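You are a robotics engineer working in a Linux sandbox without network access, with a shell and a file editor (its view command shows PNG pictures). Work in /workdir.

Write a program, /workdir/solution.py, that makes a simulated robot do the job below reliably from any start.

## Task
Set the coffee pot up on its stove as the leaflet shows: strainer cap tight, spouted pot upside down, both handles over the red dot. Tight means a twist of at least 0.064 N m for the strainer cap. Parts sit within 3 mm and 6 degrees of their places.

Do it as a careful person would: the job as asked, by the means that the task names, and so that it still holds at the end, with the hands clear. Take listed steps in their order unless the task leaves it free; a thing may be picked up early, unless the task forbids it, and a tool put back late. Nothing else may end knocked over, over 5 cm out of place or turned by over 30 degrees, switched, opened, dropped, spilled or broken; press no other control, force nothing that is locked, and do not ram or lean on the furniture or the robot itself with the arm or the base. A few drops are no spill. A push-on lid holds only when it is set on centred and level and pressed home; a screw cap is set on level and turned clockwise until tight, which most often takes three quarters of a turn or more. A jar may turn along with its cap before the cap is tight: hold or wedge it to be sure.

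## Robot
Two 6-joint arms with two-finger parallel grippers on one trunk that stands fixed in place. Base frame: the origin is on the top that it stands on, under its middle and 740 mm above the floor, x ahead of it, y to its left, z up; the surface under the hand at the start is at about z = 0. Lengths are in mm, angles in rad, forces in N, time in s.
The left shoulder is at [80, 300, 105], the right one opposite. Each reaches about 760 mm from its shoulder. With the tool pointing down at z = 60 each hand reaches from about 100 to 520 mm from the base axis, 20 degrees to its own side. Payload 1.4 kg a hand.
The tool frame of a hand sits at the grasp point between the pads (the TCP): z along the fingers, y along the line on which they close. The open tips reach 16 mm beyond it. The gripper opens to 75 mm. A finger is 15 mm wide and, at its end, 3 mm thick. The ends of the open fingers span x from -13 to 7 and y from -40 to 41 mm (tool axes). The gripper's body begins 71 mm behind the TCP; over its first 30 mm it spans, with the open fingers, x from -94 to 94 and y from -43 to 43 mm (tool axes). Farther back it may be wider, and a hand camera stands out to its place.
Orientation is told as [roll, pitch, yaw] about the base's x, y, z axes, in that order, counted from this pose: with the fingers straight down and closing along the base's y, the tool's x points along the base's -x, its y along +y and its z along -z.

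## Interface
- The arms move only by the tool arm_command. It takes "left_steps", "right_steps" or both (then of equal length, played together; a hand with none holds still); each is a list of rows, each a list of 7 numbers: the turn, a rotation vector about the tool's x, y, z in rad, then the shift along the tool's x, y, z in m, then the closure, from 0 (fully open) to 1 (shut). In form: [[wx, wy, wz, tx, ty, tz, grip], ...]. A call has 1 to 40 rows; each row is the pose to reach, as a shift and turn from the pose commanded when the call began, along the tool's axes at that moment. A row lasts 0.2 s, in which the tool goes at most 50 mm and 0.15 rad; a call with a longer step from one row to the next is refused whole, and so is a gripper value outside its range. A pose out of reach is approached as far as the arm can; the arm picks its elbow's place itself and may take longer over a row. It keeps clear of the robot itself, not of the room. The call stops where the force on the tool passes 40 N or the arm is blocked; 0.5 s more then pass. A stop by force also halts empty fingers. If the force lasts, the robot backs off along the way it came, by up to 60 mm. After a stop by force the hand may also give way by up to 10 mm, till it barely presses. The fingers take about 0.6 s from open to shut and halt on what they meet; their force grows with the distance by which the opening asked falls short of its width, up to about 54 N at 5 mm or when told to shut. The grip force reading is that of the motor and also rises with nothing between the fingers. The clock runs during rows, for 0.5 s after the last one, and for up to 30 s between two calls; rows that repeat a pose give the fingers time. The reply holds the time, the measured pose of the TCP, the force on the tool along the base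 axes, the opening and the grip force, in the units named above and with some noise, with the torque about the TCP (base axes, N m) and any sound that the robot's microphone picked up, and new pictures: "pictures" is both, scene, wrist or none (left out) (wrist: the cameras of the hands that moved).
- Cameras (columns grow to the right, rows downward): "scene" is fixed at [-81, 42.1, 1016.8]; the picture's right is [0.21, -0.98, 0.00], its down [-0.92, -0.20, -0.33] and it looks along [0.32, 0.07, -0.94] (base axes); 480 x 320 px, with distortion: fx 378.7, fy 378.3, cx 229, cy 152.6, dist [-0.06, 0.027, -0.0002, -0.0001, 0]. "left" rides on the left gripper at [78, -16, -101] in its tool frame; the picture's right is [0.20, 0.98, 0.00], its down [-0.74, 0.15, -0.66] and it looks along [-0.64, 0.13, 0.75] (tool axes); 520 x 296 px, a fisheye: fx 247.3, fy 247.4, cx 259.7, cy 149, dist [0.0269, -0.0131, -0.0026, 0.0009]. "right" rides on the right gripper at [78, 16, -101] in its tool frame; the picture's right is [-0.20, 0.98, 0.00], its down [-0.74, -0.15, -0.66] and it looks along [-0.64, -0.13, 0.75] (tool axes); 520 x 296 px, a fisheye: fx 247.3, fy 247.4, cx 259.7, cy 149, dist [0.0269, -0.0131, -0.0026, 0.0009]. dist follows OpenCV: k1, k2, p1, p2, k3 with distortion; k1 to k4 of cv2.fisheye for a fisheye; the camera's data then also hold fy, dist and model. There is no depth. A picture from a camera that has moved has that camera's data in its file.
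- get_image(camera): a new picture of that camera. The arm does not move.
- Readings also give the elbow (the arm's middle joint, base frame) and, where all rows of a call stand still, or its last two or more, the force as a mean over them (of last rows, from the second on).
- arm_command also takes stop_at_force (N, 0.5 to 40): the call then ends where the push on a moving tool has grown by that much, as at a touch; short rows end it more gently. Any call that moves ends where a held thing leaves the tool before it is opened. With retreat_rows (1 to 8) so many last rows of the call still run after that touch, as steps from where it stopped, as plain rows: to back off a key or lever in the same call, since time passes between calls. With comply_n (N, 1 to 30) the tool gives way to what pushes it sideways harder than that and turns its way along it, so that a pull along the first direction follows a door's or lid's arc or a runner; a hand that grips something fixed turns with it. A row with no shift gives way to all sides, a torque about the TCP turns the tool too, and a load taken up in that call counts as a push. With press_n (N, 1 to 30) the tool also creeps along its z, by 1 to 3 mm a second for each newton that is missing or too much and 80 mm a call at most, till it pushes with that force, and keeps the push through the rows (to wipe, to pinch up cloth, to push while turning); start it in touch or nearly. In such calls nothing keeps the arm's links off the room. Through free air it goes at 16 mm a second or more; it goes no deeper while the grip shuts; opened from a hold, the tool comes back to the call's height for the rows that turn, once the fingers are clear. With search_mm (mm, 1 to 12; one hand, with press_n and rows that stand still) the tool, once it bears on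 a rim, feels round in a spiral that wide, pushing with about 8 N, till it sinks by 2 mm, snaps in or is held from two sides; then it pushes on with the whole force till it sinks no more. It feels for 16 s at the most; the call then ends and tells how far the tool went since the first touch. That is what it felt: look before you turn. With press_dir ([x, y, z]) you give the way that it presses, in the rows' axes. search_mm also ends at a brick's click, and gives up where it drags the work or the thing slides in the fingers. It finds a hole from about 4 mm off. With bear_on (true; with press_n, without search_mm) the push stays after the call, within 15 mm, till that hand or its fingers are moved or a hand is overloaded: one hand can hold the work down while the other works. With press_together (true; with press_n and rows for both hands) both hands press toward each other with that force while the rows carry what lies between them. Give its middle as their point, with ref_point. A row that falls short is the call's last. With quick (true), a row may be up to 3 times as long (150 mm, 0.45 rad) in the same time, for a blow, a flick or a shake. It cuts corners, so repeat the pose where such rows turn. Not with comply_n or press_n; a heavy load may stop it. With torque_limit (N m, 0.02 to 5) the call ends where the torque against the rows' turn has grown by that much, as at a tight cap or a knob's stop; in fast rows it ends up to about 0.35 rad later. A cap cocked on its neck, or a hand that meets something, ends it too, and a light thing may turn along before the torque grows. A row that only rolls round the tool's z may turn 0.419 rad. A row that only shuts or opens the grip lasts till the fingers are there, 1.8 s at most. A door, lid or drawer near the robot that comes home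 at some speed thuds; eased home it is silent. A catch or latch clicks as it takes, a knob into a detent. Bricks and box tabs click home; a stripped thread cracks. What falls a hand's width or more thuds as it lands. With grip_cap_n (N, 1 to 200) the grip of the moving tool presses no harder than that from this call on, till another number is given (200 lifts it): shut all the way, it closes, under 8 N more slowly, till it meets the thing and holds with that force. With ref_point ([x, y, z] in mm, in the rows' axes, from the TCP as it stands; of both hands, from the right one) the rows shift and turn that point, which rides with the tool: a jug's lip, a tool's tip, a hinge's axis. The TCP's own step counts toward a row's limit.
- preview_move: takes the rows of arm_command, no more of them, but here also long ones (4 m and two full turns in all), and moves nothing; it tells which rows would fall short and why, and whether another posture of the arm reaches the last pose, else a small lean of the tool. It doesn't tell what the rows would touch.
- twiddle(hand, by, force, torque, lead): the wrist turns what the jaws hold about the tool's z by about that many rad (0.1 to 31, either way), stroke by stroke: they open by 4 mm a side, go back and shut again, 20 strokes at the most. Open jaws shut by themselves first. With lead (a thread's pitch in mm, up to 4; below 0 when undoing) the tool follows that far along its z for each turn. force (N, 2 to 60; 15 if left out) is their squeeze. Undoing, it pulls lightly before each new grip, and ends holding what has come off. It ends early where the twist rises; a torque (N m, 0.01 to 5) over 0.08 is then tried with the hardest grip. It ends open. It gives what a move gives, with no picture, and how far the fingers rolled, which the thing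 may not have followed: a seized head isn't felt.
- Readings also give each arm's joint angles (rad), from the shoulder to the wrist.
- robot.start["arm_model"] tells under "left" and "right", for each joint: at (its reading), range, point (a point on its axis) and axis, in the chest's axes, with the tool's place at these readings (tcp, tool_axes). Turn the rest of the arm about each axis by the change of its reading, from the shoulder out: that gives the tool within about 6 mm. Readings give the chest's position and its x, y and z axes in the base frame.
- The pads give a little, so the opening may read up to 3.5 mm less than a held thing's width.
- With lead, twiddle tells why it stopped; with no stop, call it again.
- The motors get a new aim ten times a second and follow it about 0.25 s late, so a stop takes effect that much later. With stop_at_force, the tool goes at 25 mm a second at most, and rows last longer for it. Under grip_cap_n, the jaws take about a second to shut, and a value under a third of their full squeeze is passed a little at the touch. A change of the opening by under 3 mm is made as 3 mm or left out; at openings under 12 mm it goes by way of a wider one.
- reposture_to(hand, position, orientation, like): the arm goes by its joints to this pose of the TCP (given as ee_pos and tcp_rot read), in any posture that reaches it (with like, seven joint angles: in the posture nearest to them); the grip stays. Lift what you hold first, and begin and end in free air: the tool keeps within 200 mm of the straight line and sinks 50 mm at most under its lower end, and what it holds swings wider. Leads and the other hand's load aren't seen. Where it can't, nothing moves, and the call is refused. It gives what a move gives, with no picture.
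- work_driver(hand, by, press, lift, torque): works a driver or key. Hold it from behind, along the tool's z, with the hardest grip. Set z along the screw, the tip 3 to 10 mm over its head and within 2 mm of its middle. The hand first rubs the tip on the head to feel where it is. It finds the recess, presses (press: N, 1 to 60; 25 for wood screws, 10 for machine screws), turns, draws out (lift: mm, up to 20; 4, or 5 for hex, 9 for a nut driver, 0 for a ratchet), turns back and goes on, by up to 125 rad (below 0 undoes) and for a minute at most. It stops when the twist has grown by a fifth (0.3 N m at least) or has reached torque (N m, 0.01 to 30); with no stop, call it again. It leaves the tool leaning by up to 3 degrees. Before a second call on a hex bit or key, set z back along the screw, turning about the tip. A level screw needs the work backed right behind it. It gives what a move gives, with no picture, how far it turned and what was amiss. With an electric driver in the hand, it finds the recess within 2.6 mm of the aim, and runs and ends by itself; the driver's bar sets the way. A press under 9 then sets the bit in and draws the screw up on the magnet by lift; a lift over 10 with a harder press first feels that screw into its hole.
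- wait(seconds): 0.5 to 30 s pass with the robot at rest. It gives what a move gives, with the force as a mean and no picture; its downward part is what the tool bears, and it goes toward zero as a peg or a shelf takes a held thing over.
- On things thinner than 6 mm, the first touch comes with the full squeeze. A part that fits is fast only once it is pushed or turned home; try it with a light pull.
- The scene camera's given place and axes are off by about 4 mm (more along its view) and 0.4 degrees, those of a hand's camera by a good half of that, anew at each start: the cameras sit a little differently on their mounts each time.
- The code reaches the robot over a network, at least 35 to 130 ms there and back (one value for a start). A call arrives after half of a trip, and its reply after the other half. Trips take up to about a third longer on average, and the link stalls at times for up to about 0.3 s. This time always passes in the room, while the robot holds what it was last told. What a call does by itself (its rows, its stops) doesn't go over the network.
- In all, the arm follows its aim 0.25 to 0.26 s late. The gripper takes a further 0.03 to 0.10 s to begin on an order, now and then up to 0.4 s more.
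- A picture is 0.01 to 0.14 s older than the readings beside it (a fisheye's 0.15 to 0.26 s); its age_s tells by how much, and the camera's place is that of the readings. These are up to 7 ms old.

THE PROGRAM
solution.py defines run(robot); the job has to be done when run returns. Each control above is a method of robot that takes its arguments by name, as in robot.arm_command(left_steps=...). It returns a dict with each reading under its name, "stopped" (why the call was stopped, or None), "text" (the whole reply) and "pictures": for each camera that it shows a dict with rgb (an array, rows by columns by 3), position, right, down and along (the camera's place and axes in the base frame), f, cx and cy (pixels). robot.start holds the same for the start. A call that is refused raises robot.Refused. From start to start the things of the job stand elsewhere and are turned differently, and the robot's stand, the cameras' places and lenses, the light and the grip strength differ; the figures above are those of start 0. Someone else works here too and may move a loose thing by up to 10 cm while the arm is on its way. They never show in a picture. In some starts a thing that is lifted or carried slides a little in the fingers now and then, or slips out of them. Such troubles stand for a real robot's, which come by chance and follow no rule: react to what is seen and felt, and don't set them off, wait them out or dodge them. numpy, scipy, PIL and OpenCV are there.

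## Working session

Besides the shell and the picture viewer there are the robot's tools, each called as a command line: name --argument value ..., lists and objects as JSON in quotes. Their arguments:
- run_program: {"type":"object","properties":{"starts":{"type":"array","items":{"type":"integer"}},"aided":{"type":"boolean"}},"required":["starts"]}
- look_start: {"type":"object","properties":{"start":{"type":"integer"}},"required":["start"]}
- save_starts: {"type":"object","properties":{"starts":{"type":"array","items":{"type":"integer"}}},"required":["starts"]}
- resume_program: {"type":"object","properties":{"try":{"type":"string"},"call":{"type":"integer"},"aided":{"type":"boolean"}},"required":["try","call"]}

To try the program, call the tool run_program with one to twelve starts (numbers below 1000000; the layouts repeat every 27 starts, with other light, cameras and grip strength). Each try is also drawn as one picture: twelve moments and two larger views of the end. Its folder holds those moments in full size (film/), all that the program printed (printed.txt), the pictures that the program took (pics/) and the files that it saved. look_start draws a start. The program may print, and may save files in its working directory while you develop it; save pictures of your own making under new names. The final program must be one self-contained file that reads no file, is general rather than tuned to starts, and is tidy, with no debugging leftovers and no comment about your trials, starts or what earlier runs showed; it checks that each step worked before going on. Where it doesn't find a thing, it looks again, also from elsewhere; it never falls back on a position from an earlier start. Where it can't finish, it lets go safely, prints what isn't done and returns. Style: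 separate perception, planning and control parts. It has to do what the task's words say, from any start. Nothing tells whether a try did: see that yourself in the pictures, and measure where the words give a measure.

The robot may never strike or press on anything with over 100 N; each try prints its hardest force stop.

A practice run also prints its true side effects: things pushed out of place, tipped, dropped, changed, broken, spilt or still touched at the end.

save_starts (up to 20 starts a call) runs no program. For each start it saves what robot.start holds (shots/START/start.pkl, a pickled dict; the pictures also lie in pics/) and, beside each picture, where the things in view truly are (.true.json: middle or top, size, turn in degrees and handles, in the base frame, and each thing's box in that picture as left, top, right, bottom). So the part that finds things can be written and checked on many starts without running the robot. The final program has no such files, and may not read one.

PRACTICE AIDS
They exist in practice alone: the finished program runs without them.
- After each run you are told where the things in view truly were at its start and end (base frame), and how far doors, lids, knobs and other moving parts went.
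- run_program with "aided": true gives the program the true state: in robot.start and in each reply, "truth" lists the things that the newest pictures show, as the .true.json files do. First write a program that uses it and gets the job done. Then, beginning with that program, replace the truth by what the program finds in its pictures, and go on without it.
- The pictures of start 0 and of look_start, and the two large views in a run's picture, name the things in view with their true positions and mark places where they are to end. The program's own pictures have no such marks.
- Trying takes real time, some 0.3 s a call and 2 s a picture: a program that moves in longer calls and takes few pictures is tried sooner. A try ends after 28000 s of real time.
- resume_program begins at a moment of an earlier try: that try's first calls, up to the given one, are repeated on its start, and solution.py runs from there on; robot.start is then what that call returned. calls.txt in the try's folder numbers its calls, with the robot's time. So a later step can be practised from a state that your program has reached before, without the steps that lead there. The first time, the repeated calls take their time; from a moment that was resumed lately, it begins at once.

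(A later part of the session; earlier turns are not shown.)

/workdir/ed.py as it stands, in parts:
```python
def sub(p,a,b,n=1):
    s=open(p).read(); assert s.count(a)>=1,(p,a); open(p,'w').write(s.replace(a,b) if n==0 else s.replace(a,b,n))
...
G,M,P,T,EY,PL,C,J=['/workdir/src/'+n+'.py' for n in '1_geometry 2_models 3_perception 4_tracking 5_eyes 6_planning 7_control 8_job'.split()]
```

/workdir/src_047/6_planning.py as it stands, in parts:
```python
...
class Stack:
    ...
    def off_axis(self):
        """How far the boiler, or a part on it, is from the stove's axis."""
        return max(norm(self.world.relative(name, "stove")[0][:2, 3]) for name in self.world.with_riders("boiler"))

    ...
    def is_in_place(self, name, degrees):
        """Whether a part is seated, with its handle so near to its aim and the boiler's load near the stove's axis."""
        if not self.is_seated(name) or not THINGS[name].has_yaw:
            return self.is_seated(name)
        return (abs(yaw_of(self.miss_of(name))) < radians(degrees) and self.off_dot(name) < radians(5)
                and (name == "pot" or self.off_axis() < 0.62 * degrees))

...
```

```bash
cd /workdir && cat src/1_geometry.py src/3_perception.py
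```

```text
"""Sets a flip coffee pot up on its spirit stove.

The order is the leaflet's: burner into the ring, boiler onto the posts, basket into the
boiler, strainer cap screwed tight, spouted pot upside down on top, handles over the dot.

Parts of the file: geometry, models, perception, planning, control, the job.
Lengths are in mm, angles in rad, forces in N. Poses are 4 x 4 matrices.
"""
import itertools
from collections import Counter, namedtuple
from functools import partial
from math import acos, asin, atan2, cos, hypot, pi, radians, sin, tan

import cv2
import numpy as np
from scipy.ndimage import gaussian_filter1d, maximum_filter1d
from scipy.spatial.transform import Rotation


class Trouble(Exception):
    """A step could not be done."""


class NoWay(Trouble):
    """No clear way leads to a pose."""


class Missing(Trouble):
    """A thing is not seen where it should be."""

    def __init__(self, name):
        super().__init__(f"the {name} is not where it was")
        self.name = name


# ======================================================================================
# Geometry
# ======================================================================================

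def rot_x(a):
    return np.array([[1, 0, 0], [0, cos(a), -sin(a)], [0, sin(a), cos(a)]])


def rot_y(a):
    return np.array([[cos(a), 0, sin(a)], [0, 1, 0], [-sin(a), 0, cos(a)]])


def rot_z(a):
    return np.array([[cos(a), -sin(a), 0], [sin(a), cos(a), 0], [0, 0, 1]])


def pose(position=(0, 0, 0), rotation=None):
    matrix = np.eye(4)
    matrix[:3, 3] = position
    if rotation is not None:
        matrix[:3, :3] = rotation
    return matrix


def upright(x=0.0, y=0.0, z=0.0, yaw=0.0):
    return pose((x, y, z), rot_z(yaw))


def raised(matrix, height):
    return pose((0, 0, height)) @ matrix


def inverse(matrix):
    return pose(-matrix[:3, :3].T @ matrix[:3, 3], matrix[:3, :3].T)


def carry(matrix, points):
    return np.asarray(points, float) @ matrix[:3, :3].T + matrix[:3, 3]


def from_twist(twist):
    """The pose of a shift and a rotation vector."""
    return pose(twist[:3], cv2.Rodrigues(np.array(twist[3:], float))[0])


def to_twist(matrix):
    return np.concatenate([matrix[:3, 3], cv2.Rodrigues(matrix[:3, :3].copy())[0].ravel()])


def adjoint(matrix):
    """Takes small twists from a frame to the frame that it is given in."""
    result = np.kron(np.eye(2), matrix[:3, :3])
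    result[:3, 3:] = np.cross(matrix[:3, 3], matrix[:3, :3].T).T
    return result


def covariance_in(matrix, covariance):
    """Takes the covariance of small twists from a frame to the frame that it is given in."""
    return adjoint(matrix) @ covariance @ adjoint(matrix).T


def yaw_of(matrix):
    return atan2(matrix[1, 0] - matrix[0, 1], matrix[0, 0] + matrix[1, 1])


def tilt_of(matrix):
    return acos(np.clip(matrix[2, 2], -1, 1))


def is_alike(one, other, shift, turn):
    twist = to_twist(inverse(one) @ other)
    return norm(twist[:3]) < shift and norm(twist[3:]) < turn


def wrap(angle):
    return (angle + pi) % (2 * pi) - pi


def norm(vectors):
    return np.linalg.norm(vectors, axis=-1)


def unit(vectors):
    return vectors / (norm(vectors)[..., None] + 1e-12)


def ring(radius, z, count, x=0.0):
    angles = np.arange(count) * 2 * pi / count
    return np.column_stack([x + radius * np.cos(angles), radius * np.sin(angles), np.full(count, z)])


def lattice(xs, ys, zs):
    return np.array(list(itertools.product(xs, ys, zs)), float)


class Solid:
    """A box, or an upright cylinder, with its middle and half sizes."""

    def __init__(self, frame, half, is_round):
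        self.frame, self.half, self.is_round = frame, np.array(half, float), is_round

    def placed(self, frame):
        return Solid(frame @ self.frame, self.half, self.is_round)

    def local(self, points):
        return (points - self.frame[:3, 3]) @ self.frame[:3, :3]

    def hides(self, points, eye, grow):
        """Which points the solid, grown on all sides, hides from the eye."""
        start = self.local(points)
        way = self.local(eye) - start + 1e-9
        half = self.half + grow
        low, high = (-half - start) / way, (half - start) / way
        enter, leave = np.minimum(low, high).max(-1), np.maximum(low, high).min(-1)
        if self.is_round:
            a = (way[:, :2] ** 2).sum(1)
            b = (way[:, :2] * start[:, :2]).sum(1)
            root = np.sqrt(np.maximum(b * b - a * ((start[:, :2] ** 2).sum(1) - half[0] ** 2), 0))
            enter, leave = np.maximum(enter, (-b - root) / a), np.minimum(leave, (-b + root) / a)
        return (enter < leave) & (leave > 0) & (enter < 1)

    def outline(self):
        """Points along the edges."""
        x, y, z = self.half
        if self.is_round:
            return carry(self.frame, np.vstack([ring(x, h, 12) for h in (-z, 0, z)]))
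        return carry(self.frame, lattice((-x, 0, x), (-y, y), (-z, z)))


class SolidSet:
    """Many solids, for quick distances."""

    def __init__(self, solids):
        self.frames = np.array([solid.frame for solid in solids])
        self.halves = np.array([solid.half for solid in solids])
        self.is_round = np.array([solid.is_round for solid in solids])

    def distances(self, points):
        """From each solid (rows) to each point (columns); below zero inside."""
        local = np.abs((points - self.frames[:, None, :3, 3]) @ self.frames[:, :3, :3])
        local[self.is_round, :, 0] = norm(local[self.is_round, :, :2])
        local[self.is_round, :, 1] = 0
        beyond = local - self.halves[:, None]
        return norm(np.maximum(beyond, 0)) + np.minimum(beyond.max(-1), 0)


def cylinder(radius, bottom, top):
    return Solid(pose((0, 0, (bottom + top) / 2)), (radius, radius, (top - bottom) / 2), True)


def box(low, high):
    low, high = np.array(low, float), np.array(high, float)
    return Solid(pose((low + high) / 2), (high - low) / 2, False)


# ======================================================================================
# Perception: pictures
# ======================================================================================

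def ramp(values, start, end):
    return np.clip((values - start) / (end - start), 0, 1)


def sample(image, pixels, outside=0.0):
    pixels = np.asarray(pixels, np.float32)
    rows = pixels.reshape(len(pixels), -1, 2)
    return cv2.remap(image, rows[..., 0], rows[..., 1], cv2.INTER_LINEAR,
                     borderValue=outside).reshape(pixels.shape[:-1])


class Picture:
    """A picture with its lens, balanced on the colour of the table."""

    def __init__(self, data, usual_wood=None):
        axes = np.array([data["right"], data["down"], data["along"]], float).T
        self.pose = pose(data["position"], Rotation.from_matrix(axes).as_matrix())
        self.focal = np.array([data["f"], data.get("fy", data["f"])])
        self.centre = np.array([data["cx"], data["cy"]])
        self.distortion = np.array(data.get("dist", np.zeros(5)), float)
        self.is_fisheye = data.get("model") == "fisheye"
        rgb = np.asarray(data["rgb"], np.float32) + 4
        self.wood = self.table_colour(rgb, usual_wood)
        self.balanced = rgb / self.wood
        red, green, blue = np.moveaxis(self.balanced * np.float32([165, 135, 95]), -1, 0)
        self.channels = [(red + 2 * green + blue) / 4, red - blue, red - green, blue.copy()]
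        self.usable = np.ones(rgb.shape[:2], np.float32)
        if self.is_fisheye:
            rows, columns = np.indices(rgb.shape[:2])
            self.usable[np.hypot(columns - self.centre[0], rows - self.centre[1]) > 250] = 0

    @staticmethod
    def table_colour(rgb, usual):
        red, green, blue = np.moveaxis(rgb, -1, 0)
        tint, hue = (red - blue) / (red + blue), (green - blue) / np.maximum(red - blue, 1)
        wood = (tint > 0.13) & (tint < 0.45) & (hue > 0.48) & (hue < 0.9) & (green > 70)
        if wood.mean() < 0.05:
            return np.float32([169, 139, 99]) if usual is None else usual
        return np.median(rgb[wood], axis=0)

    def pixels(self, points):
        """Where points, given in the camera's frame, show; far outside where they cannot."""
        x, y, z = np.moveaxis(points, -1, 0)
        k = self.distortion
        if self.is_fisheye:
            radius = np.hypot(x, y) + 1e-9
            angle = np.arctan2(radius, z)
            square = angle ** 2
            scale = angle * (1 + square * (k[0] + square * (k[1] + square * (k[2] + square * k[3])))) / radius
            flat, is_seen = np.stack([x * scale, y * scale], -1), angle < 1.4
        else:
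            x, y = x / np.maximum(z, 1), y / np.maximum(z, 1)
            square = x * x + y * y
            scale = 1 + square * (k[0] + square * (k[1] + square * k[4]))
            flat = np.stack([x * scale + 2 * k[2] * x * y + k[3] * (square + 2 * x * x),
                             y * scale + 2 * k[3] * x * y + k[2] * (square + 2 * y * y)], -1)
            is_seen = square < 2.2
        return np.where(is_seen[..., None], flat * self.focal + self.centre, -999.0)

    def project(self, points):
        return self.pixels(carry(inverse(self.pose), points))

    def mask_hull(self, points, grow=0):
        """Marks the hull of points, given in the camera's frame, as of no use."""
        pixels = self.pixels(points)
        pixels = pixels[pixels[:, 0] > -900]
        if len(pixels) > 2:
            hull = cv2.convexHull(np.round(pixels).astype(np.int32))
            cv2.fillConvexPoly(self.usable, hull, 0)
            if grow:
                cv2.polylines(self.usable, [hull], True, 0, 2 * grow)

    def mask_balls(self, balls):
        for *centre, radius in balls:
            centre = carry(inverse(self.pose), centre)
            if centre[2] > 1.5 * radius:
                self.mask_hull(centre + ring(radius, 0, 10))

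    def mask_solids(self, solids):
        for solid in solids:
            self.mask_hull(carry(inverse(self.pose), solid.outline()))

    def mask_fingers(self, tool_in_camera, opening):
        for side, k in itertools.product((-1, 1), range(len(FINGER_PROFILE) - 1)):
            corners = [(x, side * (opening / 2 + y), z) for z, back, front, thick in FINGER_PROFILE[k:k + 2]
                       for x in (back, front) for y in (0, thick)]
            self.mask_hull(carry(tool_in_camera, corners), grow=4)
        self.mask_hull(carry(tool_in_camera, lattice((-98, 10), range(-70, 71, 20), (-66, -90))))

    def materials(self):
        """For each material, from -1 to 1 how well a pixel agrees with it; 0 where hidden."""
        red, green, blue = np.moveaxis(np.log(cv2.GaussianBlur(self.balanced, (0, 0), 0.5)), -1, 0)
        light, cold = green, blue - red
        reddish = red - green + 0.35 * cold
        metal = ramp(cold, 0.2, 0.4)
        brown = ramp(reddish, 0.02, 0.06) * ramp(light, -0.1, -0.35) * ramp(cold, 0.48, 0.36)
        black = ramp(light, -0.35, -0.75)
        brass = ramp(cold, -0.05, -0.28) * ramp(reddish, 0.1, 0.03)
        chances = {
            "metal": metal, "thin metal": ramp(cold, 0.04, 0.2), "bright metal": metal * ramp(light, -0.55, -0.25),
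            "brown": brown, "dark grey": np.maximum(black, metal * ramp(light, -0.1, -0.4)) * (1 - brown),
            "brass": brass, "red": ramp(reddish, 0.12, 0.24),
            "wood": ramp(cold, 0.32, 0.14) * (1 - black) * ramp(reddish, 0.09, 0.05) * (1 - 0.5 * brass)}
        return {name: ((2 * chance - 1) * self.usable).astype(np.float32)
                for name, chance in chances.items()}


# ======================================================================================
# Perception: finding things by their colours
# ======================================================================================

Find = namedtuple("Find", "score x y yaw")


def find(picture, materials, patches, area, step, turns, strictness=0.5, count=1):
    """The best places on the table, within (x0, y0, x1, y1), for a set of coloured patches."""
    margin = int(max(norm(points[:, :2]).max() for _, points in patches) / step) + 2
    xs, ys = np.arange(area[0], area[2], step), np.arange(area[1], area[3], step)
    grid = np.stack(np.meshgrid(area[0] + step * np.arange(-margin, len(xs) + margin),
                                area[1] + step * np.arange(-margin, len(ys) + margin), [0.0],
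                                indexing="ij"), -1)[:, :, 0]
    layers = {(material, z): sample(materials[material], picture.project(grid + (0, 0, z)))
              for material, points in patches for z in set(points[:, 2])}
    best, best_yaw = np.full((len(xs), len(ys)), -1.0), np.zeros((len(xs), len(ys)))
    for yaw in np.arange(turns) * 2 * pi / turns:
        agreements = []
        for material, points in patches:
            cells = np.round(carry(upright(yaw=yaw), points) / step).astype(int) + margin
            agreements.append(sum(layers[material, z][i:i + len(xs), j:j + len(ys)]
                                  for (i, j, _), z in zip(cells, points[:, 2])) / len(points))
        score = (1 - strictness) * np.mean(agreements, 0) + strictness * np.min(agreements, 0)
        best_yaw[score > best] = yaw
        best = np.maximum(best, score)
    best = cv2.GaussianBlur(best, (0, 0), 0.7)
    finds = []
    for _ in range(count):
        i, j = np.unravel_index(best.argmax(), best.shape)
        finds.append(Find(float(best[i, j]), xs[i], ys[j], best_yaw[i, j]))
        best[np.hypot(*np.meshgrid(xs - xs[i], ys - ys[j], indexing="ij")) < 45] = -1
    return finds
```

```bash
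cd /workdir && python3 - <<'E'
from ed import *
sub(PL,"self.off_axis() < 0.62 * degrees","self.off_axis() < degrees / 2")
E
cat src/4_tracking.py
```

```text
# ======================================================================================
# Perception: fitting a thing's edges in a close picture
# ======================================================================================

# pose: the thing in the camera's frame. information, pull: the normal equations of a twist
# from that pose. met: how many edge points were found, and support: their share. surprise: the
# squared distance from the guess, in standard deviations. slopes: how a twist moves the points.
Fit = namedtuple("Fit", "pose information pull met support surprise slopes has_handle")

# These edges show only against some backgrounds or from close by, so they count for no support.
FAINT = ("foot", "close", "flank")


class Outline:
    """The points on a thing's edges that can be seen from an eye, in the thing's frame."""

    def __init__(self, edges, eye, is_on_table):
        parts = []
        for group, edge in enumerate(edges):
            points, outward = edge.points, edge.outward
            if edge.side in ("rod", "flank"):
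                outward = unit(np.cross(edge.tangent, eye - points)) * outward.sum(1)[:, None]
                points = points + outward
            view = unit(eye - points)
            facing, above = (view * unit(outward)).sum(1), (view * np.cross(outward, edge.tangent)).sum(1)
            is_seen = {"far": facing < -0.02, "near": facing > 0.05, "foot": (facing > 0.05) & (not is_on_table),
                       "close": norm(eye - points) < 170, "contour": abs(facing) < abs(above)}.get(edge.side, facing < 2)
            if edge.side not in ("rod", "flank", "arch", "contour"):
                is_seen &= above > 0.1
            labels = np.tile([group, edge.channel, edge.look, edge.side in FAINT, edge.side == "rod"], (len(points), 1))
            points = points + edge.drift * facing[:, None] * outward
            parts.append(np.hstack([points, outward, edge.tangent, labels])[is_seen])
        self.rows = np.vstack(parts)

    def keep(self, which):
        self.rows = self.rows[which]

    @property
    def points(self):
        return self.rows[:, :3]

    @property
    def groups(self):
        return self.rows[:, 9].astype(int)

    @property
    def is_faint(self):
        return self.rows[:, 12] > 0

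    @property
    def is_handle(self):
        return self.rows[:, 13] > 0

    def is_grey_on_grey(self, picture, pixels, normals):
        """Which points of a metal rim have no warm colour on either side, and so cannot show."""
        sides = [sample(picture.channels[WARMTH], pixels + offset * normals) for offset in (-3, 3)]
        return (self.rows[:, 10] == WARMTH) & (np.maximum(*sides) < 28)

    def trace(self, picture, in_camera):
        """The points' pixels, their normals, and how a twist moves them along these."""
        points = carry(in_camera, self.points)
        pixels = picture.pixels(points)
        slopes = np.stack([picture.pixels(points + 0.1 * axis) - pixels for axis in in_camera[:3, :3].T], -1) * 10
        along = unit(np.einsum("nij,nj->ni", slopes, self.rows[:, 6:9]))
        normals = along[:, ::-1] * (1, -1)
        normals *= np.sign(np.einsum("ni,nij,nj->n", normals, slopes, self.rows[:, 3:6]))[:, None]
        shifts = np.einsum("ni,nij->nj", normals, slopes)
        return pixels, normals, np.hstack([shifts, np.cross(self.points, shifts)])

    def steps(self, picture, pixels, normals, reach):
        """Offsets along the normals, and at each the step in the picture that the edge should make."""
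        offsets = np.arange(-reach - 3, reach + 3.1, 0.5)
        spots = (pixels[:, None, None] + offsets[:, None, None] * normals[:, None, None]
                 + np.array([[-1], [0], [1]]) * (normals[:, ::-1] * (1, -1))[:, None, None])
        profiles = np.array([sample(channel, spots).mean(-1) for channel in picture.channels[:BLUE]])
        slopes = 2 * gaussian_filter1d(profiles, 1.4, order=1)
        own, looks = (self.rows[:, 10].astype(int), np.arange(len(spots))), self.rows[:, 11:12]
        change = np.hypot(slopes[BRIGHTNESS], 0.7 * slopes[WARMTH])
        before = np.pad(maximum_filter1d(change, 11), ((0, 0), (11, 0)))[:, :-11]
        steps = np.select([looks == DARK_LINE, looks == END_OF_SMOOTH],
                          [6 * gaussian_filter1d(profiles[own], 1.8, order=2), (change - 2) * ramp(before, 7, 3.5)],
                          looks * slopes[own])
        return offsets[6:-6], (steps * (sample(picture.usable, spots[:, :, 1]) > 0.99))[:, 6:-6]


def best_twist(offsets, steps, slopes, spread):
    """Searches, by ever closer random draws, for the twist that lays the most points on edges."""
    random = np.random.default_rng(0)
    merit = np.clip(steps / 9, 0, 1)
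    root = np.linalg.cholesky(spread + 1e-10 * np.eye(6))
    slopes = slopes @ root
    draws = np.vstack([np.zeros(6), 1.3 * random.normal(size=(2500, 6))])
    for blur in (3, 2, 1.5, 1, 0.5):
        cells = np.round((slopes @ draws.T - offsets[0]) * 2).astype(int).clip(-1, len(offsets))
        table = np.pad(gaussian_filter1d(merit, blur, axis=1), ((0, 0), (0, 1)))
        scores = np.take_along_axis(table, cells, 1).sum(0) - 0.25 * (draws ** 2).sum(1)
        best = draws[np.argsort(-scores)[:25]]
        jitter = random.multivariate_normal(np.zeros(6), 0.4 * np.cov(best.T) + 1e-4 * np.eye(6), 500)
        draws = np.vstack([best, np.repeat(best, 20, 0) + jitter])
    return root @ draws[0]


def nearest_edges(offsets, steps):
    """For each point the offset of the best step near it, and whether there is one."""
    rows = np.arange(len(steps))
    inner = steps[:, 1:-1]
    is_peak = (inner >= steps[:, :-2]) & (inner > steps[:, 2:]) & (inner > 3.5)
    peak = np.argmax(is_peak * inner * np.exp(-0.5 * (offsets[1:-1] / 1.2) ** 2), 1)
    before, top, after = (steps[rows, peak + k] for k in range(3))
    fine = 0.25 * (before - after) / np.minimum(before - 2 * top + after, -1e-6)
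    return np.where(is_peak[rows, peak], offsets[peak + 1] + fine, 9.0), is_peak[rows, peak]


def edge_biases(groups, normals):
    """How far, in pixels, each edge as a whole may seem grown, shifted or flattened."""
    x, y = normals.T
    shapes = np.column_stack([0.25 * np.ones_like(x), 0.15 * normals, 0.2 * (x * x - y * y), 0.4 * x * y])
    return np.hstack([shapes * (groups == group)[:, None] for group in np.unique(groups)] + [0.1 * normals])


def fit_edges(picture, outline, guess, spread):
    """Fits an outline, from a guess of its pose in the camera with a covariance."""
    pixels, normals, slopes = outline.trace(picture, guess)
    doubt = np.sqrt(np.einsum("ni,ij,nj->n", slopes, spread, slopes).max())
    fitted = guess
    if doubt > 0.5:
        reach = int(min(3.5 * doubt + 2, 20))
        fitted = guess @ from_twist(best_twist(*outline.steps(picture, pixels, normals, reach), slopes, spread))
    for tolerance in (1.5, 1.0, 0.6, 0.45, 0.45):
        pixels, normals, slopes = outline.trace(picture, fitted)
        misses, is_found = nearest_edges(*outline.steps(picture, pixels, normals, 3))
        weights = is_found / (1 + (misses / tolerance) ** 2) / 0.6 ** 2
        columns = np.hstack([slopes, edge_biases(outline.groups, normals)])
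        normal = (columns.T * weights) @ np.column_stack([columns, misses])
        side = np.linalg.solve(normal[6:, 6:-1] + np.eye(len(normal) - 6), normal[6:])
        reduced = normal[:6] - normal[:6, 6:-1] @ side
        information, pull = reduced[:, :6], reduced[:, -1]
        moved = to_twist(inverse(guess) @ fitted)
        twist = np.linalg.solve(np.eye(6) + spread @ information, spread @ pull - moved)
        fitted, pull = fitted @ from_twist(twist), pull - information @ twist
    moved = to_twist(inverse(guess) @ fitted)
    surprise = moved @ np.linalg.solve(spread + 1e-10 * np.eye(6), moved)
    biases = columns[:, 6:] @ (side[:, -1] - side[:, :6] @ twist)
    is_near = np.abs(misses - biases.clip(-0.4, 0.4)) < 0.7
    is_shown = (sample(picture.usable, pixels) > 0.99) & ~outline.is_faint
    is_met = is_shown & is_near
    is_due = is_met | (is_shown & ~outline.is_grey_on_grey(picture, pixels, normals))
    support = is_met.sum() / max(is_due.sum(), 0.45 * is_shown.sum(), 10)
    has_handle = (is_met & outline.is_handle).sum() >= max(0.6 * (is_shown & outline.is_handle).sum(), 11)
    return Fit(fitted, information, pull, is_near.sum(), support, surprise, slopes[is_shown], has_handle)


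def pixels_between(fit, other):
    """How far apart two fits of a thing lay the greater part of its edges."""
    return np.percentile(np.abs(fit.slopes @ to_twist(inverse(fit.pose) @ other.pose)), 80)


# ======================================================================================
# Perception: the estimate of where everything truly is
# ======================================================================================

def spread_of(across, up, tilt, yaw):
    return np.array([across, across, up, tilt, tilt, yaw])


JOINT_PLAY = np.array([0.002, 0.002, 0.002, 0.004, 0.004, 0.004])
ARM_ERRORS = {
    "base": spread_of(15, 6, 0.015, 0.012), "camera": np.array([2, 2, 2, 0.004, 0.004, 0.004]),
    "offset": np.array([0.03, 0.03, 0.03, 0.05, 0.05, 0.05]), "play": JOINT_PLAY,
    "gain": np.full(6, 0.003), "sag": np.array([0, 0.004, 0.004, 0.01, 0.01, 0.01])}


def gravity_torques(tool, points, axes):
    """Roughly what the arm's own weight puts on each joint, in N m."""
    centres = np.array([(points[1] + points[2]) / 2, (points[2] + points[3]) / 2, points[3], points[4],
                        0.6 * points[5] + 0.4 * tool[:3, 3]])
    weights = np.array([0.01, 0.009, 0.004, 0.004, 0.008])
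    beyond = np.triu(np.ones((6, 5)), -1) * weights
    levers = beyond @ centres - beyond.sum(1)[:, None] * points
    return levers[:, 0] * axes[:, 1] - levers[:, 1] * axes[:, 0]


class World:
    """A Kalman filter over the arms' errors and the things' poses.

    Each thing is kept in the frame of its parent: the table (None), a hand or another thing.
    """

    def __init__(self):
        names = [(hand, kind) for hand in HANDS for kind in ARM_ERRORS] + list(THINGS)
        self.slot = {name: slice(6 * k, 6 * k + 6) for k, name in enumerate(names)}
        self.covariance = np.zeros((6 * len(names), 6 * len(names)))
        self.joints, self.parent, self.value = {}, {}, {}
        for hand, kind in names[:-len(THINGS)]:
            self.value[hand, kind] = np.zeros(6)
            self.loosen((hand, kind), ARM_ERRORS[kind])
        for hand in HANDS:
            self.parent[hand, "base"], self.value[hand, "base"] = None, pose(FOOT[hand])
            self.parent[hand, "camera"], self.value[hand, "camera"] = hand, CAMERA_IN_TOOL[hand]
        for hand in HANDS:
            # Straight ahead of its foot an arm reads its position within a few millimetres.
            ahead = pose(FOOT[hand] + (300, 0, 90), DOWN)
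            self.joints[hand] = joints_for(hand, ahead)
            self.correct(hand, None, ahead, np.diag([1, 1, 1, 0, 0, 0]) / 3 ** 2)

    # --- reading the estimate

    def things(self):
        return [name for name in THINGS if name in self.parent]

    def is_loose(self, name):
        return name in self.parent and self.parent[name] is None

    def held_by(self, hand):
        return next((name for name in self.things() if self.parent[name] == hand), None)

    def with_riders(self, name):
        """A thing and all that it carries."""
        return [name] + [rider for other in self.things() if self.parent[other] == name
                         for rider in self.with_riders(other)]

    def joint_terms(self, hand, q):
        return {"offset": 1.0, "play": 1.0, "gain": q - (0, 0.3, 1.3, 1.2, pi / 2, 0),
                "sag": gravity_torques(*arm_chain(hand, q))}

    def joint_error(self, hand, q):
        return sum(term * self.value[hand, kind] for kind, term in self.joint_terms(hand, q).items())

    def tool_at(self, hand, q):
        """The true pose of the tool at these joint readings."""
        return self.value[hand, "base"] @ pose(-FOOT[hand]) @ tool_pose(hand, q + self.joint_error(hand, q))

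    def joints_at(self, hand, tool):
        """The joint readings at which the tool truly has this pose."""
        true = joints_for(hand, pose(FOOT[hand]) @ inverse(self.value[hand, "base"]) @ tool)
        return true - self.joint_error(hand, true - self.value[hand, "offset"])

    def pose_of(self, name):
        if name is None:
            return np.eye(4)
        if name in HANDS:
            return self.tool_at(name, self.joints[name])
        return self.pose_of(self.parent[name]) @ self.value[name]

    def slopes_of(self, name):
        """How the errors of the estimate twist a frame, in its own axes."""
        if name is None:
            return np.zeros((6, len(self.covariance)))
        if name in HANDS:
            q = self.joints[name]
            true = q + self.joint_error(name, q)
            tool = tool_pose(name, true)
            slopes = adjoint(inverse(tool) @ pose(FOOT[name])) @ self.slopes_of((name, "base"))
            by_joint = np.kron(np.eye(2), tool[:3, :3].T) @ jacobian(name, true)
            for kind, term in self.joint_terms(name, q).items():
                slopes[:, self.slot[name, kind]] = by_joint * term
            return slopes
        slopes = adjoint(inverse(self.value[name])) @ self.slopes_of(self.parent[name])
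        slopes[:, self.slot[name]] += np.eye(6)
        return slopes

    def relative(self, name, seen_from):
        """The pose of one frame in another, with its slopes."""
        between = inverse(self.pose_of(seen_from)) @ self.pose_of(name)
        return between, self.slopes_of(name) - adjoint(inverse(between)) @ self.slopes_of(seen_from)

    def doubt(self, name, seen_from):
        slopes = self.relative(name, seen_from)[1]
        return slopes @ self.covariance @ slopes.T

    # --- changing it

    def slack(self, name, spread):
        """The covariance of a small move: by the tool's axes for a held thing, by the table's for a loose one."""
        axes = np.eye(4)
        if name in THINGS and self.parent[name] in HANDS:
            axes = inverse(self.value[name])
        elif name in THINGS and self.parent[name] is None:
            axes = pose(rotation=self.value[name][:3, :3].T)
        return covariance_in(axes, np.diag(np.square(spread)))

    def loosen(self, name, spread):
        self.covariance[self.slot[name], self.slot[name]] += self.slack(name, spread)

    def put(self, name, parent, local, spread):
        """Forgets what was known of a thing's pose and starts anew."""
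        self.parent[name], self.value[name] = parent, local
        self.covariance[self.slot[name]] = self.covariance[:, self.slot[name]] = 0
        self.loosen(name, spread)

    def hand_over(self, name, parent):
        """From now on the thing moves with another parent."""
        local, slopes = self.relative(name, parent)
        change = np.eye(len(self.covariance))
        change[self.slot[name]] = slopes
        self.covariance = change @ self.covariance @ change.T
        self.parent[name], self.value[name] = parent, local

    def rest(self, name, height, play):
        """Takes in that a part stands level on its parent, at a height and about on its axis."""
        seated = upright(z=height, yaw=yaw_of(self.value[name]))
        self.correct(name, self.parent[name], seated, np.diag(spread_of(play, 0.25, 0.003, np.inf) ** -2))

    def move_joints(self, hand, q):
        """Takes in new readings. The play in a joint is renewed as it turns."""
        kept = np.exp(-np.abs(q - self.joints[hand]) / 0.15)
        slot = self.slot[hand, "play"]
        self.joints[hand] = q
        self.value[hand, "play"] = self.value[hand, "play"] * kept
        self.covariance[slot] *= kept[:, None]
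        self.covariance[:, slot] *= kept
        self.loosen((hand, "play"), JOINT_PLAY * np.sqrt(1 - kept ** 2))

    def correct(self, name, seen_from, measured, information, pull=np.zeros(6)):
        """Takes in a measurement of one frame's pose in another."""
        total = np.zeros(len(self.covariance))
        for _ in range(3):
            between, slopes = self.relative(name, seen_from)
            miss = to_twist(inverse(between) @ measured) + slopes @ total
            shared = self.covariance @ slopes.T
            gain = shared @ np.linalg.inv(np.eye(6) + information @ slopes @ shared)
            change = gain @ (information @ miss + pull) - total
            total += change
            for key, value in self.value.items():
                step = change[self.slot[key]]
                self.value[key] = value @ from_twist(step) if value.ndim == 2 else value + step
        self.covariance -= gain @ information @ shared.T
        self.covariance = (self.covariance + self.covariance.T) / 2
```

```bash
cd /workdir && cat src/5_eyes.py
```

```text
# ======================================================================================
# Perception: from pictures to the estimate
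# ======================================================================================

TABLE_AREA = (-200, -860, 760, 860)
TABLE_SPOTS = lattice(range(-60, 661, 20), range(-700, 701, 20), [0])
SEARCH_ORDER = {"stove": 0.48, "burner": 0.28, "boiler": 0.45, "pot": 0.45, "basket": 0.4, "cap": 0.38}

# How a thing may move unnoticed, and from how many pixels on that is believed.
SLID_IN_FINGERS, PUSHED_ON_SEAT = (np.array([2.5, 0.3, 3, 0.015, 0.1, 0.06]), 1.0), (spread_of(3, 4, 0.1, 0.12), 2.0)


def on_table(across, yaw):
    """The doubt about a thing that stands on the table."""
    return spread_of(across, 0.05, 0.0005, yaw)


# A part that has fallen lies flat on the table, or on or against something low.
FLAT, PROPPED = on_table(60, 0.6), spread_of(60, 8, 0.2, 0.6)


def trust(fit):
    return 0.0 if fit is None or fit.surprise > 30 else fit.support


class Eyes:
    """Keeps the estimate up to date from pictures."""

    def __init__(self, world):
        self.world = world
        self.opening = dict.fromkeys(HANDS, FULL_OPENING)
        self.wood = {}
        self.leaflet = None
        self.fixtures = MAST + ARM_STANDS
        self.confirmed, self.fallen = set(), set()
        self.mistakes, self.ghosts = [], {}
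        self.lost_at = np.array([300.0, 0.0, 0.0])
        self.barred = {hand: [] for hand in HANDS}
        self.table_points = [(0.0, 0.0), *(foot[:2] for foot in FOOT.values())]

    def balls_of(self, hand):
        return arm_balls(hand, self.world.joints[hand], finger_balls(self.opening[hand]), self.world.pose_of(hand))

    def solids_of(self, name):
        frame = self.world.pose_of(name)
        return [solid.placed(frame) for solid in THINGS[name].solids]

    def obstacles(self, without):
        """The solids of the things. A part that is missed on the stove is kept clear of till it is found."""
        return ([solid for name in self.world.things() if name not in without for solid in self.solids_of(name)]
                + [solid for name, solids in self.ghosts.items() if name not in self.confirmed for solid in solids])

    def prepare(self, camera, data):
        """The picture, with what the fingers hide marked in it."""
        picture = Picture(data, self.wood.get(camera))
        self.wood[camera] = picture.wood
        if camera in HANDS:
            self.world.move_joints(camera, joints_for(camera, picture.pose @ inverse(CAMERA_IN_TOOL[camera])))
            picture.pose = self.world.pose_of((camera, "camera"))
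            picture.mask_fingers(inverse(self.world.value[camera, "camera"]), self.opening[camera])
        return picture

    def find_leaflet(self, picture):
        found = find(picture, self.materials_in(picture), LEAFLET_PATCHES, (-500, -1000, 1000, 1000), 12, 90, 0.2)[0]
        if found.score > 0.2:
            self.leaflet = upright(found.x, found.y, 0, found.yaw)
            # The wall is taken to be close behind the leaflet, unless the arms are farther back.
            balls = np.vstack([self.balls_of(hand) for hand in HANDS])
            depth = max(WALL_BEHIND_LEAFLET, (carry(inverse(self.leaflet), balls[:, :3])[:, 1] + balls[:, 3]).max() + 15)
            self.fixtures += [solid.placed(self.leaflet) for solid in LEAFLET_SOLIDS + [WALL.placed(upright(y=depth))]]

    def materials_in(self, picture, sought=None):
        """The materials in a picture, but for those of the robot, the leaflet and the other known parts."""
        usable = picture.usable.copy()
        picture.mask_solids(MAST + ARM_STANDS)
        for hand in HANDS:
            picture.mask_balls(self.balls_of(hand))
        if self.leaflet is not None:
            picture.mask_solids([solid.placed(self.leaflet) for solid in LEAFLET_SOLIDS])
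        for name in set(self.world.things()) - {"stove", *self.world.with_riders(sought)}:
            picture.mask_solids(self.solids_of(name))
        materials, picture.usable = picture.materials(), usable
        return materials

    def map_table(self, picture):
        """Notes and returns at which spots a picture shows bare table."""
        wood = sample(self.materials_in(picture)["wood"], picture.project(TABLE_SPOTS[:, None] + ring(20, 0, 12)))
        is_bare = wood.min(1) > 0.3
        is_near = (np.abs(TABLE_SPOTS - (270, 0, 0)) <= (210, 460, 0)).all(1)
        self.table_points += list(TABLE_SPOTS[is_bare & is_near, :2])
        return is_bare

    def is_on_table(self, spot, margin):
        things = [self.world.pose_of(name)[:2, 3] for name in self.confirmed if self.world.is_loose(name)]
        hull = cv2.convexHull(np.float32(self.table_points + things))
        return cv2.pointPolygonTest(hull, (float(spot[0]), float(spot[1])), True) > margin

    def finds(self, picture, name, kinds, area, step, count):
        """Where the colours tell of a thing within an area: scores, spots on the table, and postures."""
        materials, postures = self.materials_in(picture, name), [POSTURES[kind][0] for kind in kinds]
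        if name in self.fallen:
            materials["wood"], postures = np.maximum(materials["wood"], materials["brown"]), POSTURES[name]
        for posture in postures:
            patches = [(material, carry(posture.rest, points).round(1)) for material, points in posture.patches]
            turns = 180 // step if THINGS[name].has_yaw or is_lying(posture.rest) else 1
            for found in find(picture, materials, patches, area, step, turns, count=count):
                spot = upright(found.x, found.y, 0, found.yaw)
                if not self.is_taken(spot[:3, 3], name):
                    yield found.score, spot, posture

    def scan(self, picture, area, doubt, strictness):
        """Searches an area for the things that are not known yet. From afar the two cans look alike.

        Returns the scores and spots of the signs that are too faint to be believed.
        """
        fixtures, signs = SolidSet(self.fixtures), []
        for name in [name for name in SEARCH_ORDER if name not in self.world.things()]:
            kinds = CANS if name in CANS else [name]
            for score, spot, posture in sorted(self.finds(picture, name, kinds, area, 4, 5), key=lambda found: -found[0]):
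                is_mistake = any(other in kinds and norm(wrong - spot[:2, 3]) < 30 for other, wrong in self.mistakes)
                if is_mistake or fixtures.distances(carry(spot, [(0, 0, 30)])).min() < 10:
                    continue
                if score > strictness * SEARCH_ORDER[name]:
                    self.world.put(name, None, spot @ posture.rest, on_table(doubt, 0.12))
                    break
                signs.append((score, spot[:3, 3]))
        return signs

    def lose(self, name):
        """Takes in that a thing is not where it was. A part may have fallen."""
        self.confirmed.discard(name)
        self.fallen |= {name} & set(PARTS)
        self.ghosts.pop(name, None)
        self.lost_at = self.world.pose_of(name)[:3, 3]

    def forget(self, name):
        """Gives up a thing's place. It is not taken to be there again, and the part under it is in doubt."""
        self.mistakes.append((name, middle_of(name, self.world.pose_of(name))[:2]))
        if self.world.parent[name] in PARTS:
            self.lose(self.world.parent[name])
        for lost in reversed(self.world.with_riders(name)):
            if self.world.parent[lost] is not None:
                self.lose(lost)
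                self.ghosts[lost] = self.solids_of(lost)
            del self.world.parent[lost]

    def unevenness(self, picture, name):
        """How mottled a can's top is, if it shows: the boiler is open there, the pot has its flat bottom."""
        points = np.vstack([ring(radius, 60, radius) for radius in range(3, 25, 3)])
        pixels = picture.project(carry(self.world.pose_of(name), points))
        is_shown = sample(picture.usable, pixels) > 0.99
        if is_shown.mean() < 0.3:
            return None
        light = np.log(sample(cv2.GaussianBlur(picture.channels[BLUE], (0, 0), 1), pixels, 1.0))[is_shown]
        x, y, _ = points[is_shown].T
        terms = np.column_stack([x ** 0, x, y, x * x, x * y, y * y])
        return np.abs(light - terms @ np.linalg.lstsq(terms, light, rcond=None)[0]).mean()

    def outline_of(self, name, picture, in_camera):
        """The thing's edges that nothing hides."""
        eye = inverse(in_camera)[:3, 3]
        outline = Outline(posture_of(name, picture.pose @ in_camera).edges, eye, self.world.is_loose(name))
        points = carry(picture.pose @ in_camera, outline.points)
        is_hidden = sample(picture.usable, picture.project(points)) < 0.5 if len(points) else np.zeros(0, bool)
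        for solid in THINGS[name].solids:
            is_hidden |= solid.hides(outline.points, eye, -1.5)
        for other in set(self.world.things()) - {name}:
            for solid in self.solids_of(other):
                is_hidden |= solid.hides(points, picture.pose[:3, 3], 0.5)
        outline.keep(~is_hidden)
        return outline

    def fit(self, name, picture, guess, spread):
        outline = self.outline_of(name, picture, guess)
        if (~outline.is_faint).sum() < 12 or norm(guess[:3, 3]) > 450:
            return None
        fit = fit_edges(picture, outline, guess, spread)
        return fit if len(fit.slopes) else None

    def observe(self, hand, picture, wanted):
        """Fits what a hand's picture shows, and searches for the wanted things. Returns those found."""
        world, seen = self.world, set()
        for name in dict.fromkeys([*wanted, *(name for name in THINGS if name in self.confirmed)]):
            if world.parent[name] is not None:
                is_seen = self.follow(hand, picture, name, may_have_slipped=name in wanted)
            else:
                is_sure = (name not in self.fallen - self.confirmed
                           and np.trace(world.doubt(name, (hand, "camera"))[:3, :3]) < 8 ** 2)
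                is_seen = is_sure and self.follow(hand, picture, name)
                if not is_seen and (name in wanted or (is_sure and self.is_gone(hand, picture, name))):
                    is_seen = self.seek(hand, picture, name)
            if is_seen:
                seen.add(name)
        return seen

    def fit_in_place(self, hand, picture, name, shift=np.zeros(6), sunk=0.0):
        """Fits a thing about where it is expected, or so much lower, allowing for a shift."""
        world, camera = self.world, (hand, "camera")
        picture.pose = world.pose_of(camera)
        spread = world.doubt(name, camera) + world.slack(name, shift)
        return self.fit(name, picture, world.relative(name, camera)[0] @ upright(z=-sunk), spread)

    def is_gone(self, hand, picture, name):
        """Whether a standing thing's place is in plain view, and the thing is not there."""
        fit = self.fit_in_place(hand, picture, name)
        return name not in self.fallen and fit is not None and len(fit.slopes) > 30 and fit.support < 0.25

    def follow(self, hand, picture, name, may_have_slipped=False):
        """Corrects the estimate by a thing that is about where it is expected. Tells whether it is."""
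        fit = self.fit_in_place(hand, picture, name)
        if may_have_slipped and fit is not None and trust(fit) < 0.8:
            is_held = self.world.parent[name] in HANDS
            shift, least = SLID_IN_FINGERS if is_held else PUSHED_ON_SEAT
            fits = {sunk: self.fit_in_place(hand, picture, name, shift, sunk)
                    for sunk in np.arange(0, GRIP_DEPTH[name] if is_held and trust(fit) < 0.5 else 1, 5)}
            sunk, shifted = max(fits.items(), key=lambda item: trust(item[1]) - 0.004 * item[0])
            if trust(shifted) > max(trust(fit) + 0.2, 0.65):
                if trust(fit) == 0 or pixels_between(fit, shifted) > least:
                    self.world.value[name] = self.world.value[name] @ upright(z=-sunk)
                    self.world.loosen(name, shift)
                    fit = shifted
                elif trust(fit) < 0.5:
                    return True
        if trust(fit) < (0.38 if is_lying(self.world.pose_of(name)) else 0.5):
            return False
        self.world.correct(name, (hand, "camera"), fit.pose, fit.information, fit.pull)
        return True

    def finds_handle(self, hand, picture, name):
        """Whether a can's handle is made out. If it is not where it is expected, it is sought all round the can."""
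        world, camera, leeway = self.world, (hand, "camera"), spread_of(1, 0, 0, 0.06)
        picture.pose = world.pose_of(camera)
        handle, turns = lattice(range(52, 85, 4), [0], [HANDLE_HEIGHT[name]]), np.arange(90) * pi / 45
        pixels = picture.project([carry(world.pose_of(name) @ upright(yaw=turn), handle) for turn in turns])
        darkness = sample(self.materials_in(picture, name)["dark grey"], pixels).mean(1)
        for k in (0, darkness.argmax()):
            turned = upright(yaw=turns[k])
            fit = self.fit(name, picture, world.relative(name, camera)[0] @ turned,
                           world.doubt(name, camera) + world.slack(name, leeway * (k > 0)))
            if darkness[k] > 0 and trust(fit) > 0.6 and fit.has_handle:
                if k > 0:
                    world.value[name] = world.value[name] @ turned
                    world.loosen(name, leeway)
                    world.correct(name, camera, fit.pose, fit.information, fit.pull)
                return True
        return False

    def guesses(self, picture, name, reach=130):
        """Places round a thing's last one at which it may be: each with its posture, and the doubt about it."""
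        last = self.world.pose_of(name)
        x, y, _ = middle_of(name, last)
        area = (x - reach, y - reach, x + reach, y + reach)
        for score, spot, posture in self.finds(picture, name, [name], area, 3, 3):
            if THINGS[name].has_yaw:
                turns = [0]
            else:
                turns = np.arange(12) * pi / 6 if is_lying(posture.rest) else [yaw_of(last)]
            if score > 0.2:
                for turn, doubt in itertools.product(turns, (FLAT, PROPPED) if name in self.fallen else [FLAT]):
                    yield spot @ upright(yaw=turn) @ posture.rest, posture, doubt

    def seek(self, hand, picture, name):
        """Searches the table round a thing's last place for it, and fits it there."""
        world, camera, fits = self.world, (hand, "camera"), []
        picture.pose = world.pose_of(camera)
        for place, posture, doubt in self.guesses(picture, name):
            guess = inverse(picture.pose) @ place
            fit = self.fit(name, picture, guess, self.spread_after_find(name, camera, guess, posture, doubt))
            if (fit and fit.support > 0.55 and fit.met >= (26 if name in CANS else 18)
                    and not self.is_taken(middle_of(name, picture.pose @ fit.pose), name)):
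                fits.append((fit.met * fit.support * (1 if doubt is FLAT else 0.8), fit, place, doubt))
        if fits:
            _, fit, place, doubt = max(fits, key=lambda entry: entry[0])
            miss = to_twist(inverse(world.relative(name, camera)[0]) @ fit.pose)
            expected = world.doubt(name, camera) + np.diag(spread_of(0.5, 2, 0.03, 0.03) ** 2)
            if miss @ np.linalg.solve(expected, miss) > 16:
                world.put(name, None, place, doubt)
            world.correct(name, camera, fit.pose, fit.information, fit.pull)
        return bool(fits)

    def is_taken(self, spot, name):
        """Whether another thing's body is known to be over a spot. A fallen part may lie on the stove's board."""
        bodies = {other: self.solids_of(other)[0] for other in self.world.things()
                  if other != name and self.world.is_loose(other)}
        if name in self.fallen and "stove" in bodies:
            bodies["stove"] = cylinder(28, 0, 67).placed(self.world.pose_of("stove"))
        return bool(bodies) and SolidSet(list(bodies.values())).distances(np.array([(*spot[:2], 10)])).min() < 12

    def spread_after_find(self, name, camera, guess, posture, doubt):
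        """What stays of a doubt once it is known where in the picture a thing shows, and about how it is turned."""
        shown = pose(posture.patches[0][1].mean(0))
        ray, up = unit(inverse(guess @ shown)[:3, 3]), posture.rest[2, :3]
        across = (np.eye(3) - np.outer(ray, ray)) @ adjoint(inverse(shown))[:3]
        information = across.T @ across / 3 ** 2
        information[3:, 3:] += np.outer(up, up) / (0.08 if THINGS[name].has_yaw else 0.16) ** 2
        spread = (covariance_in(inverse(guess), self.world.doubt(camera, None))
                  + covariance_in(inverse(posture.rest), np.diag(doubt ** 2)))
        return np.linalg.solve(np.eye(6) + spread @ information, spread)
```

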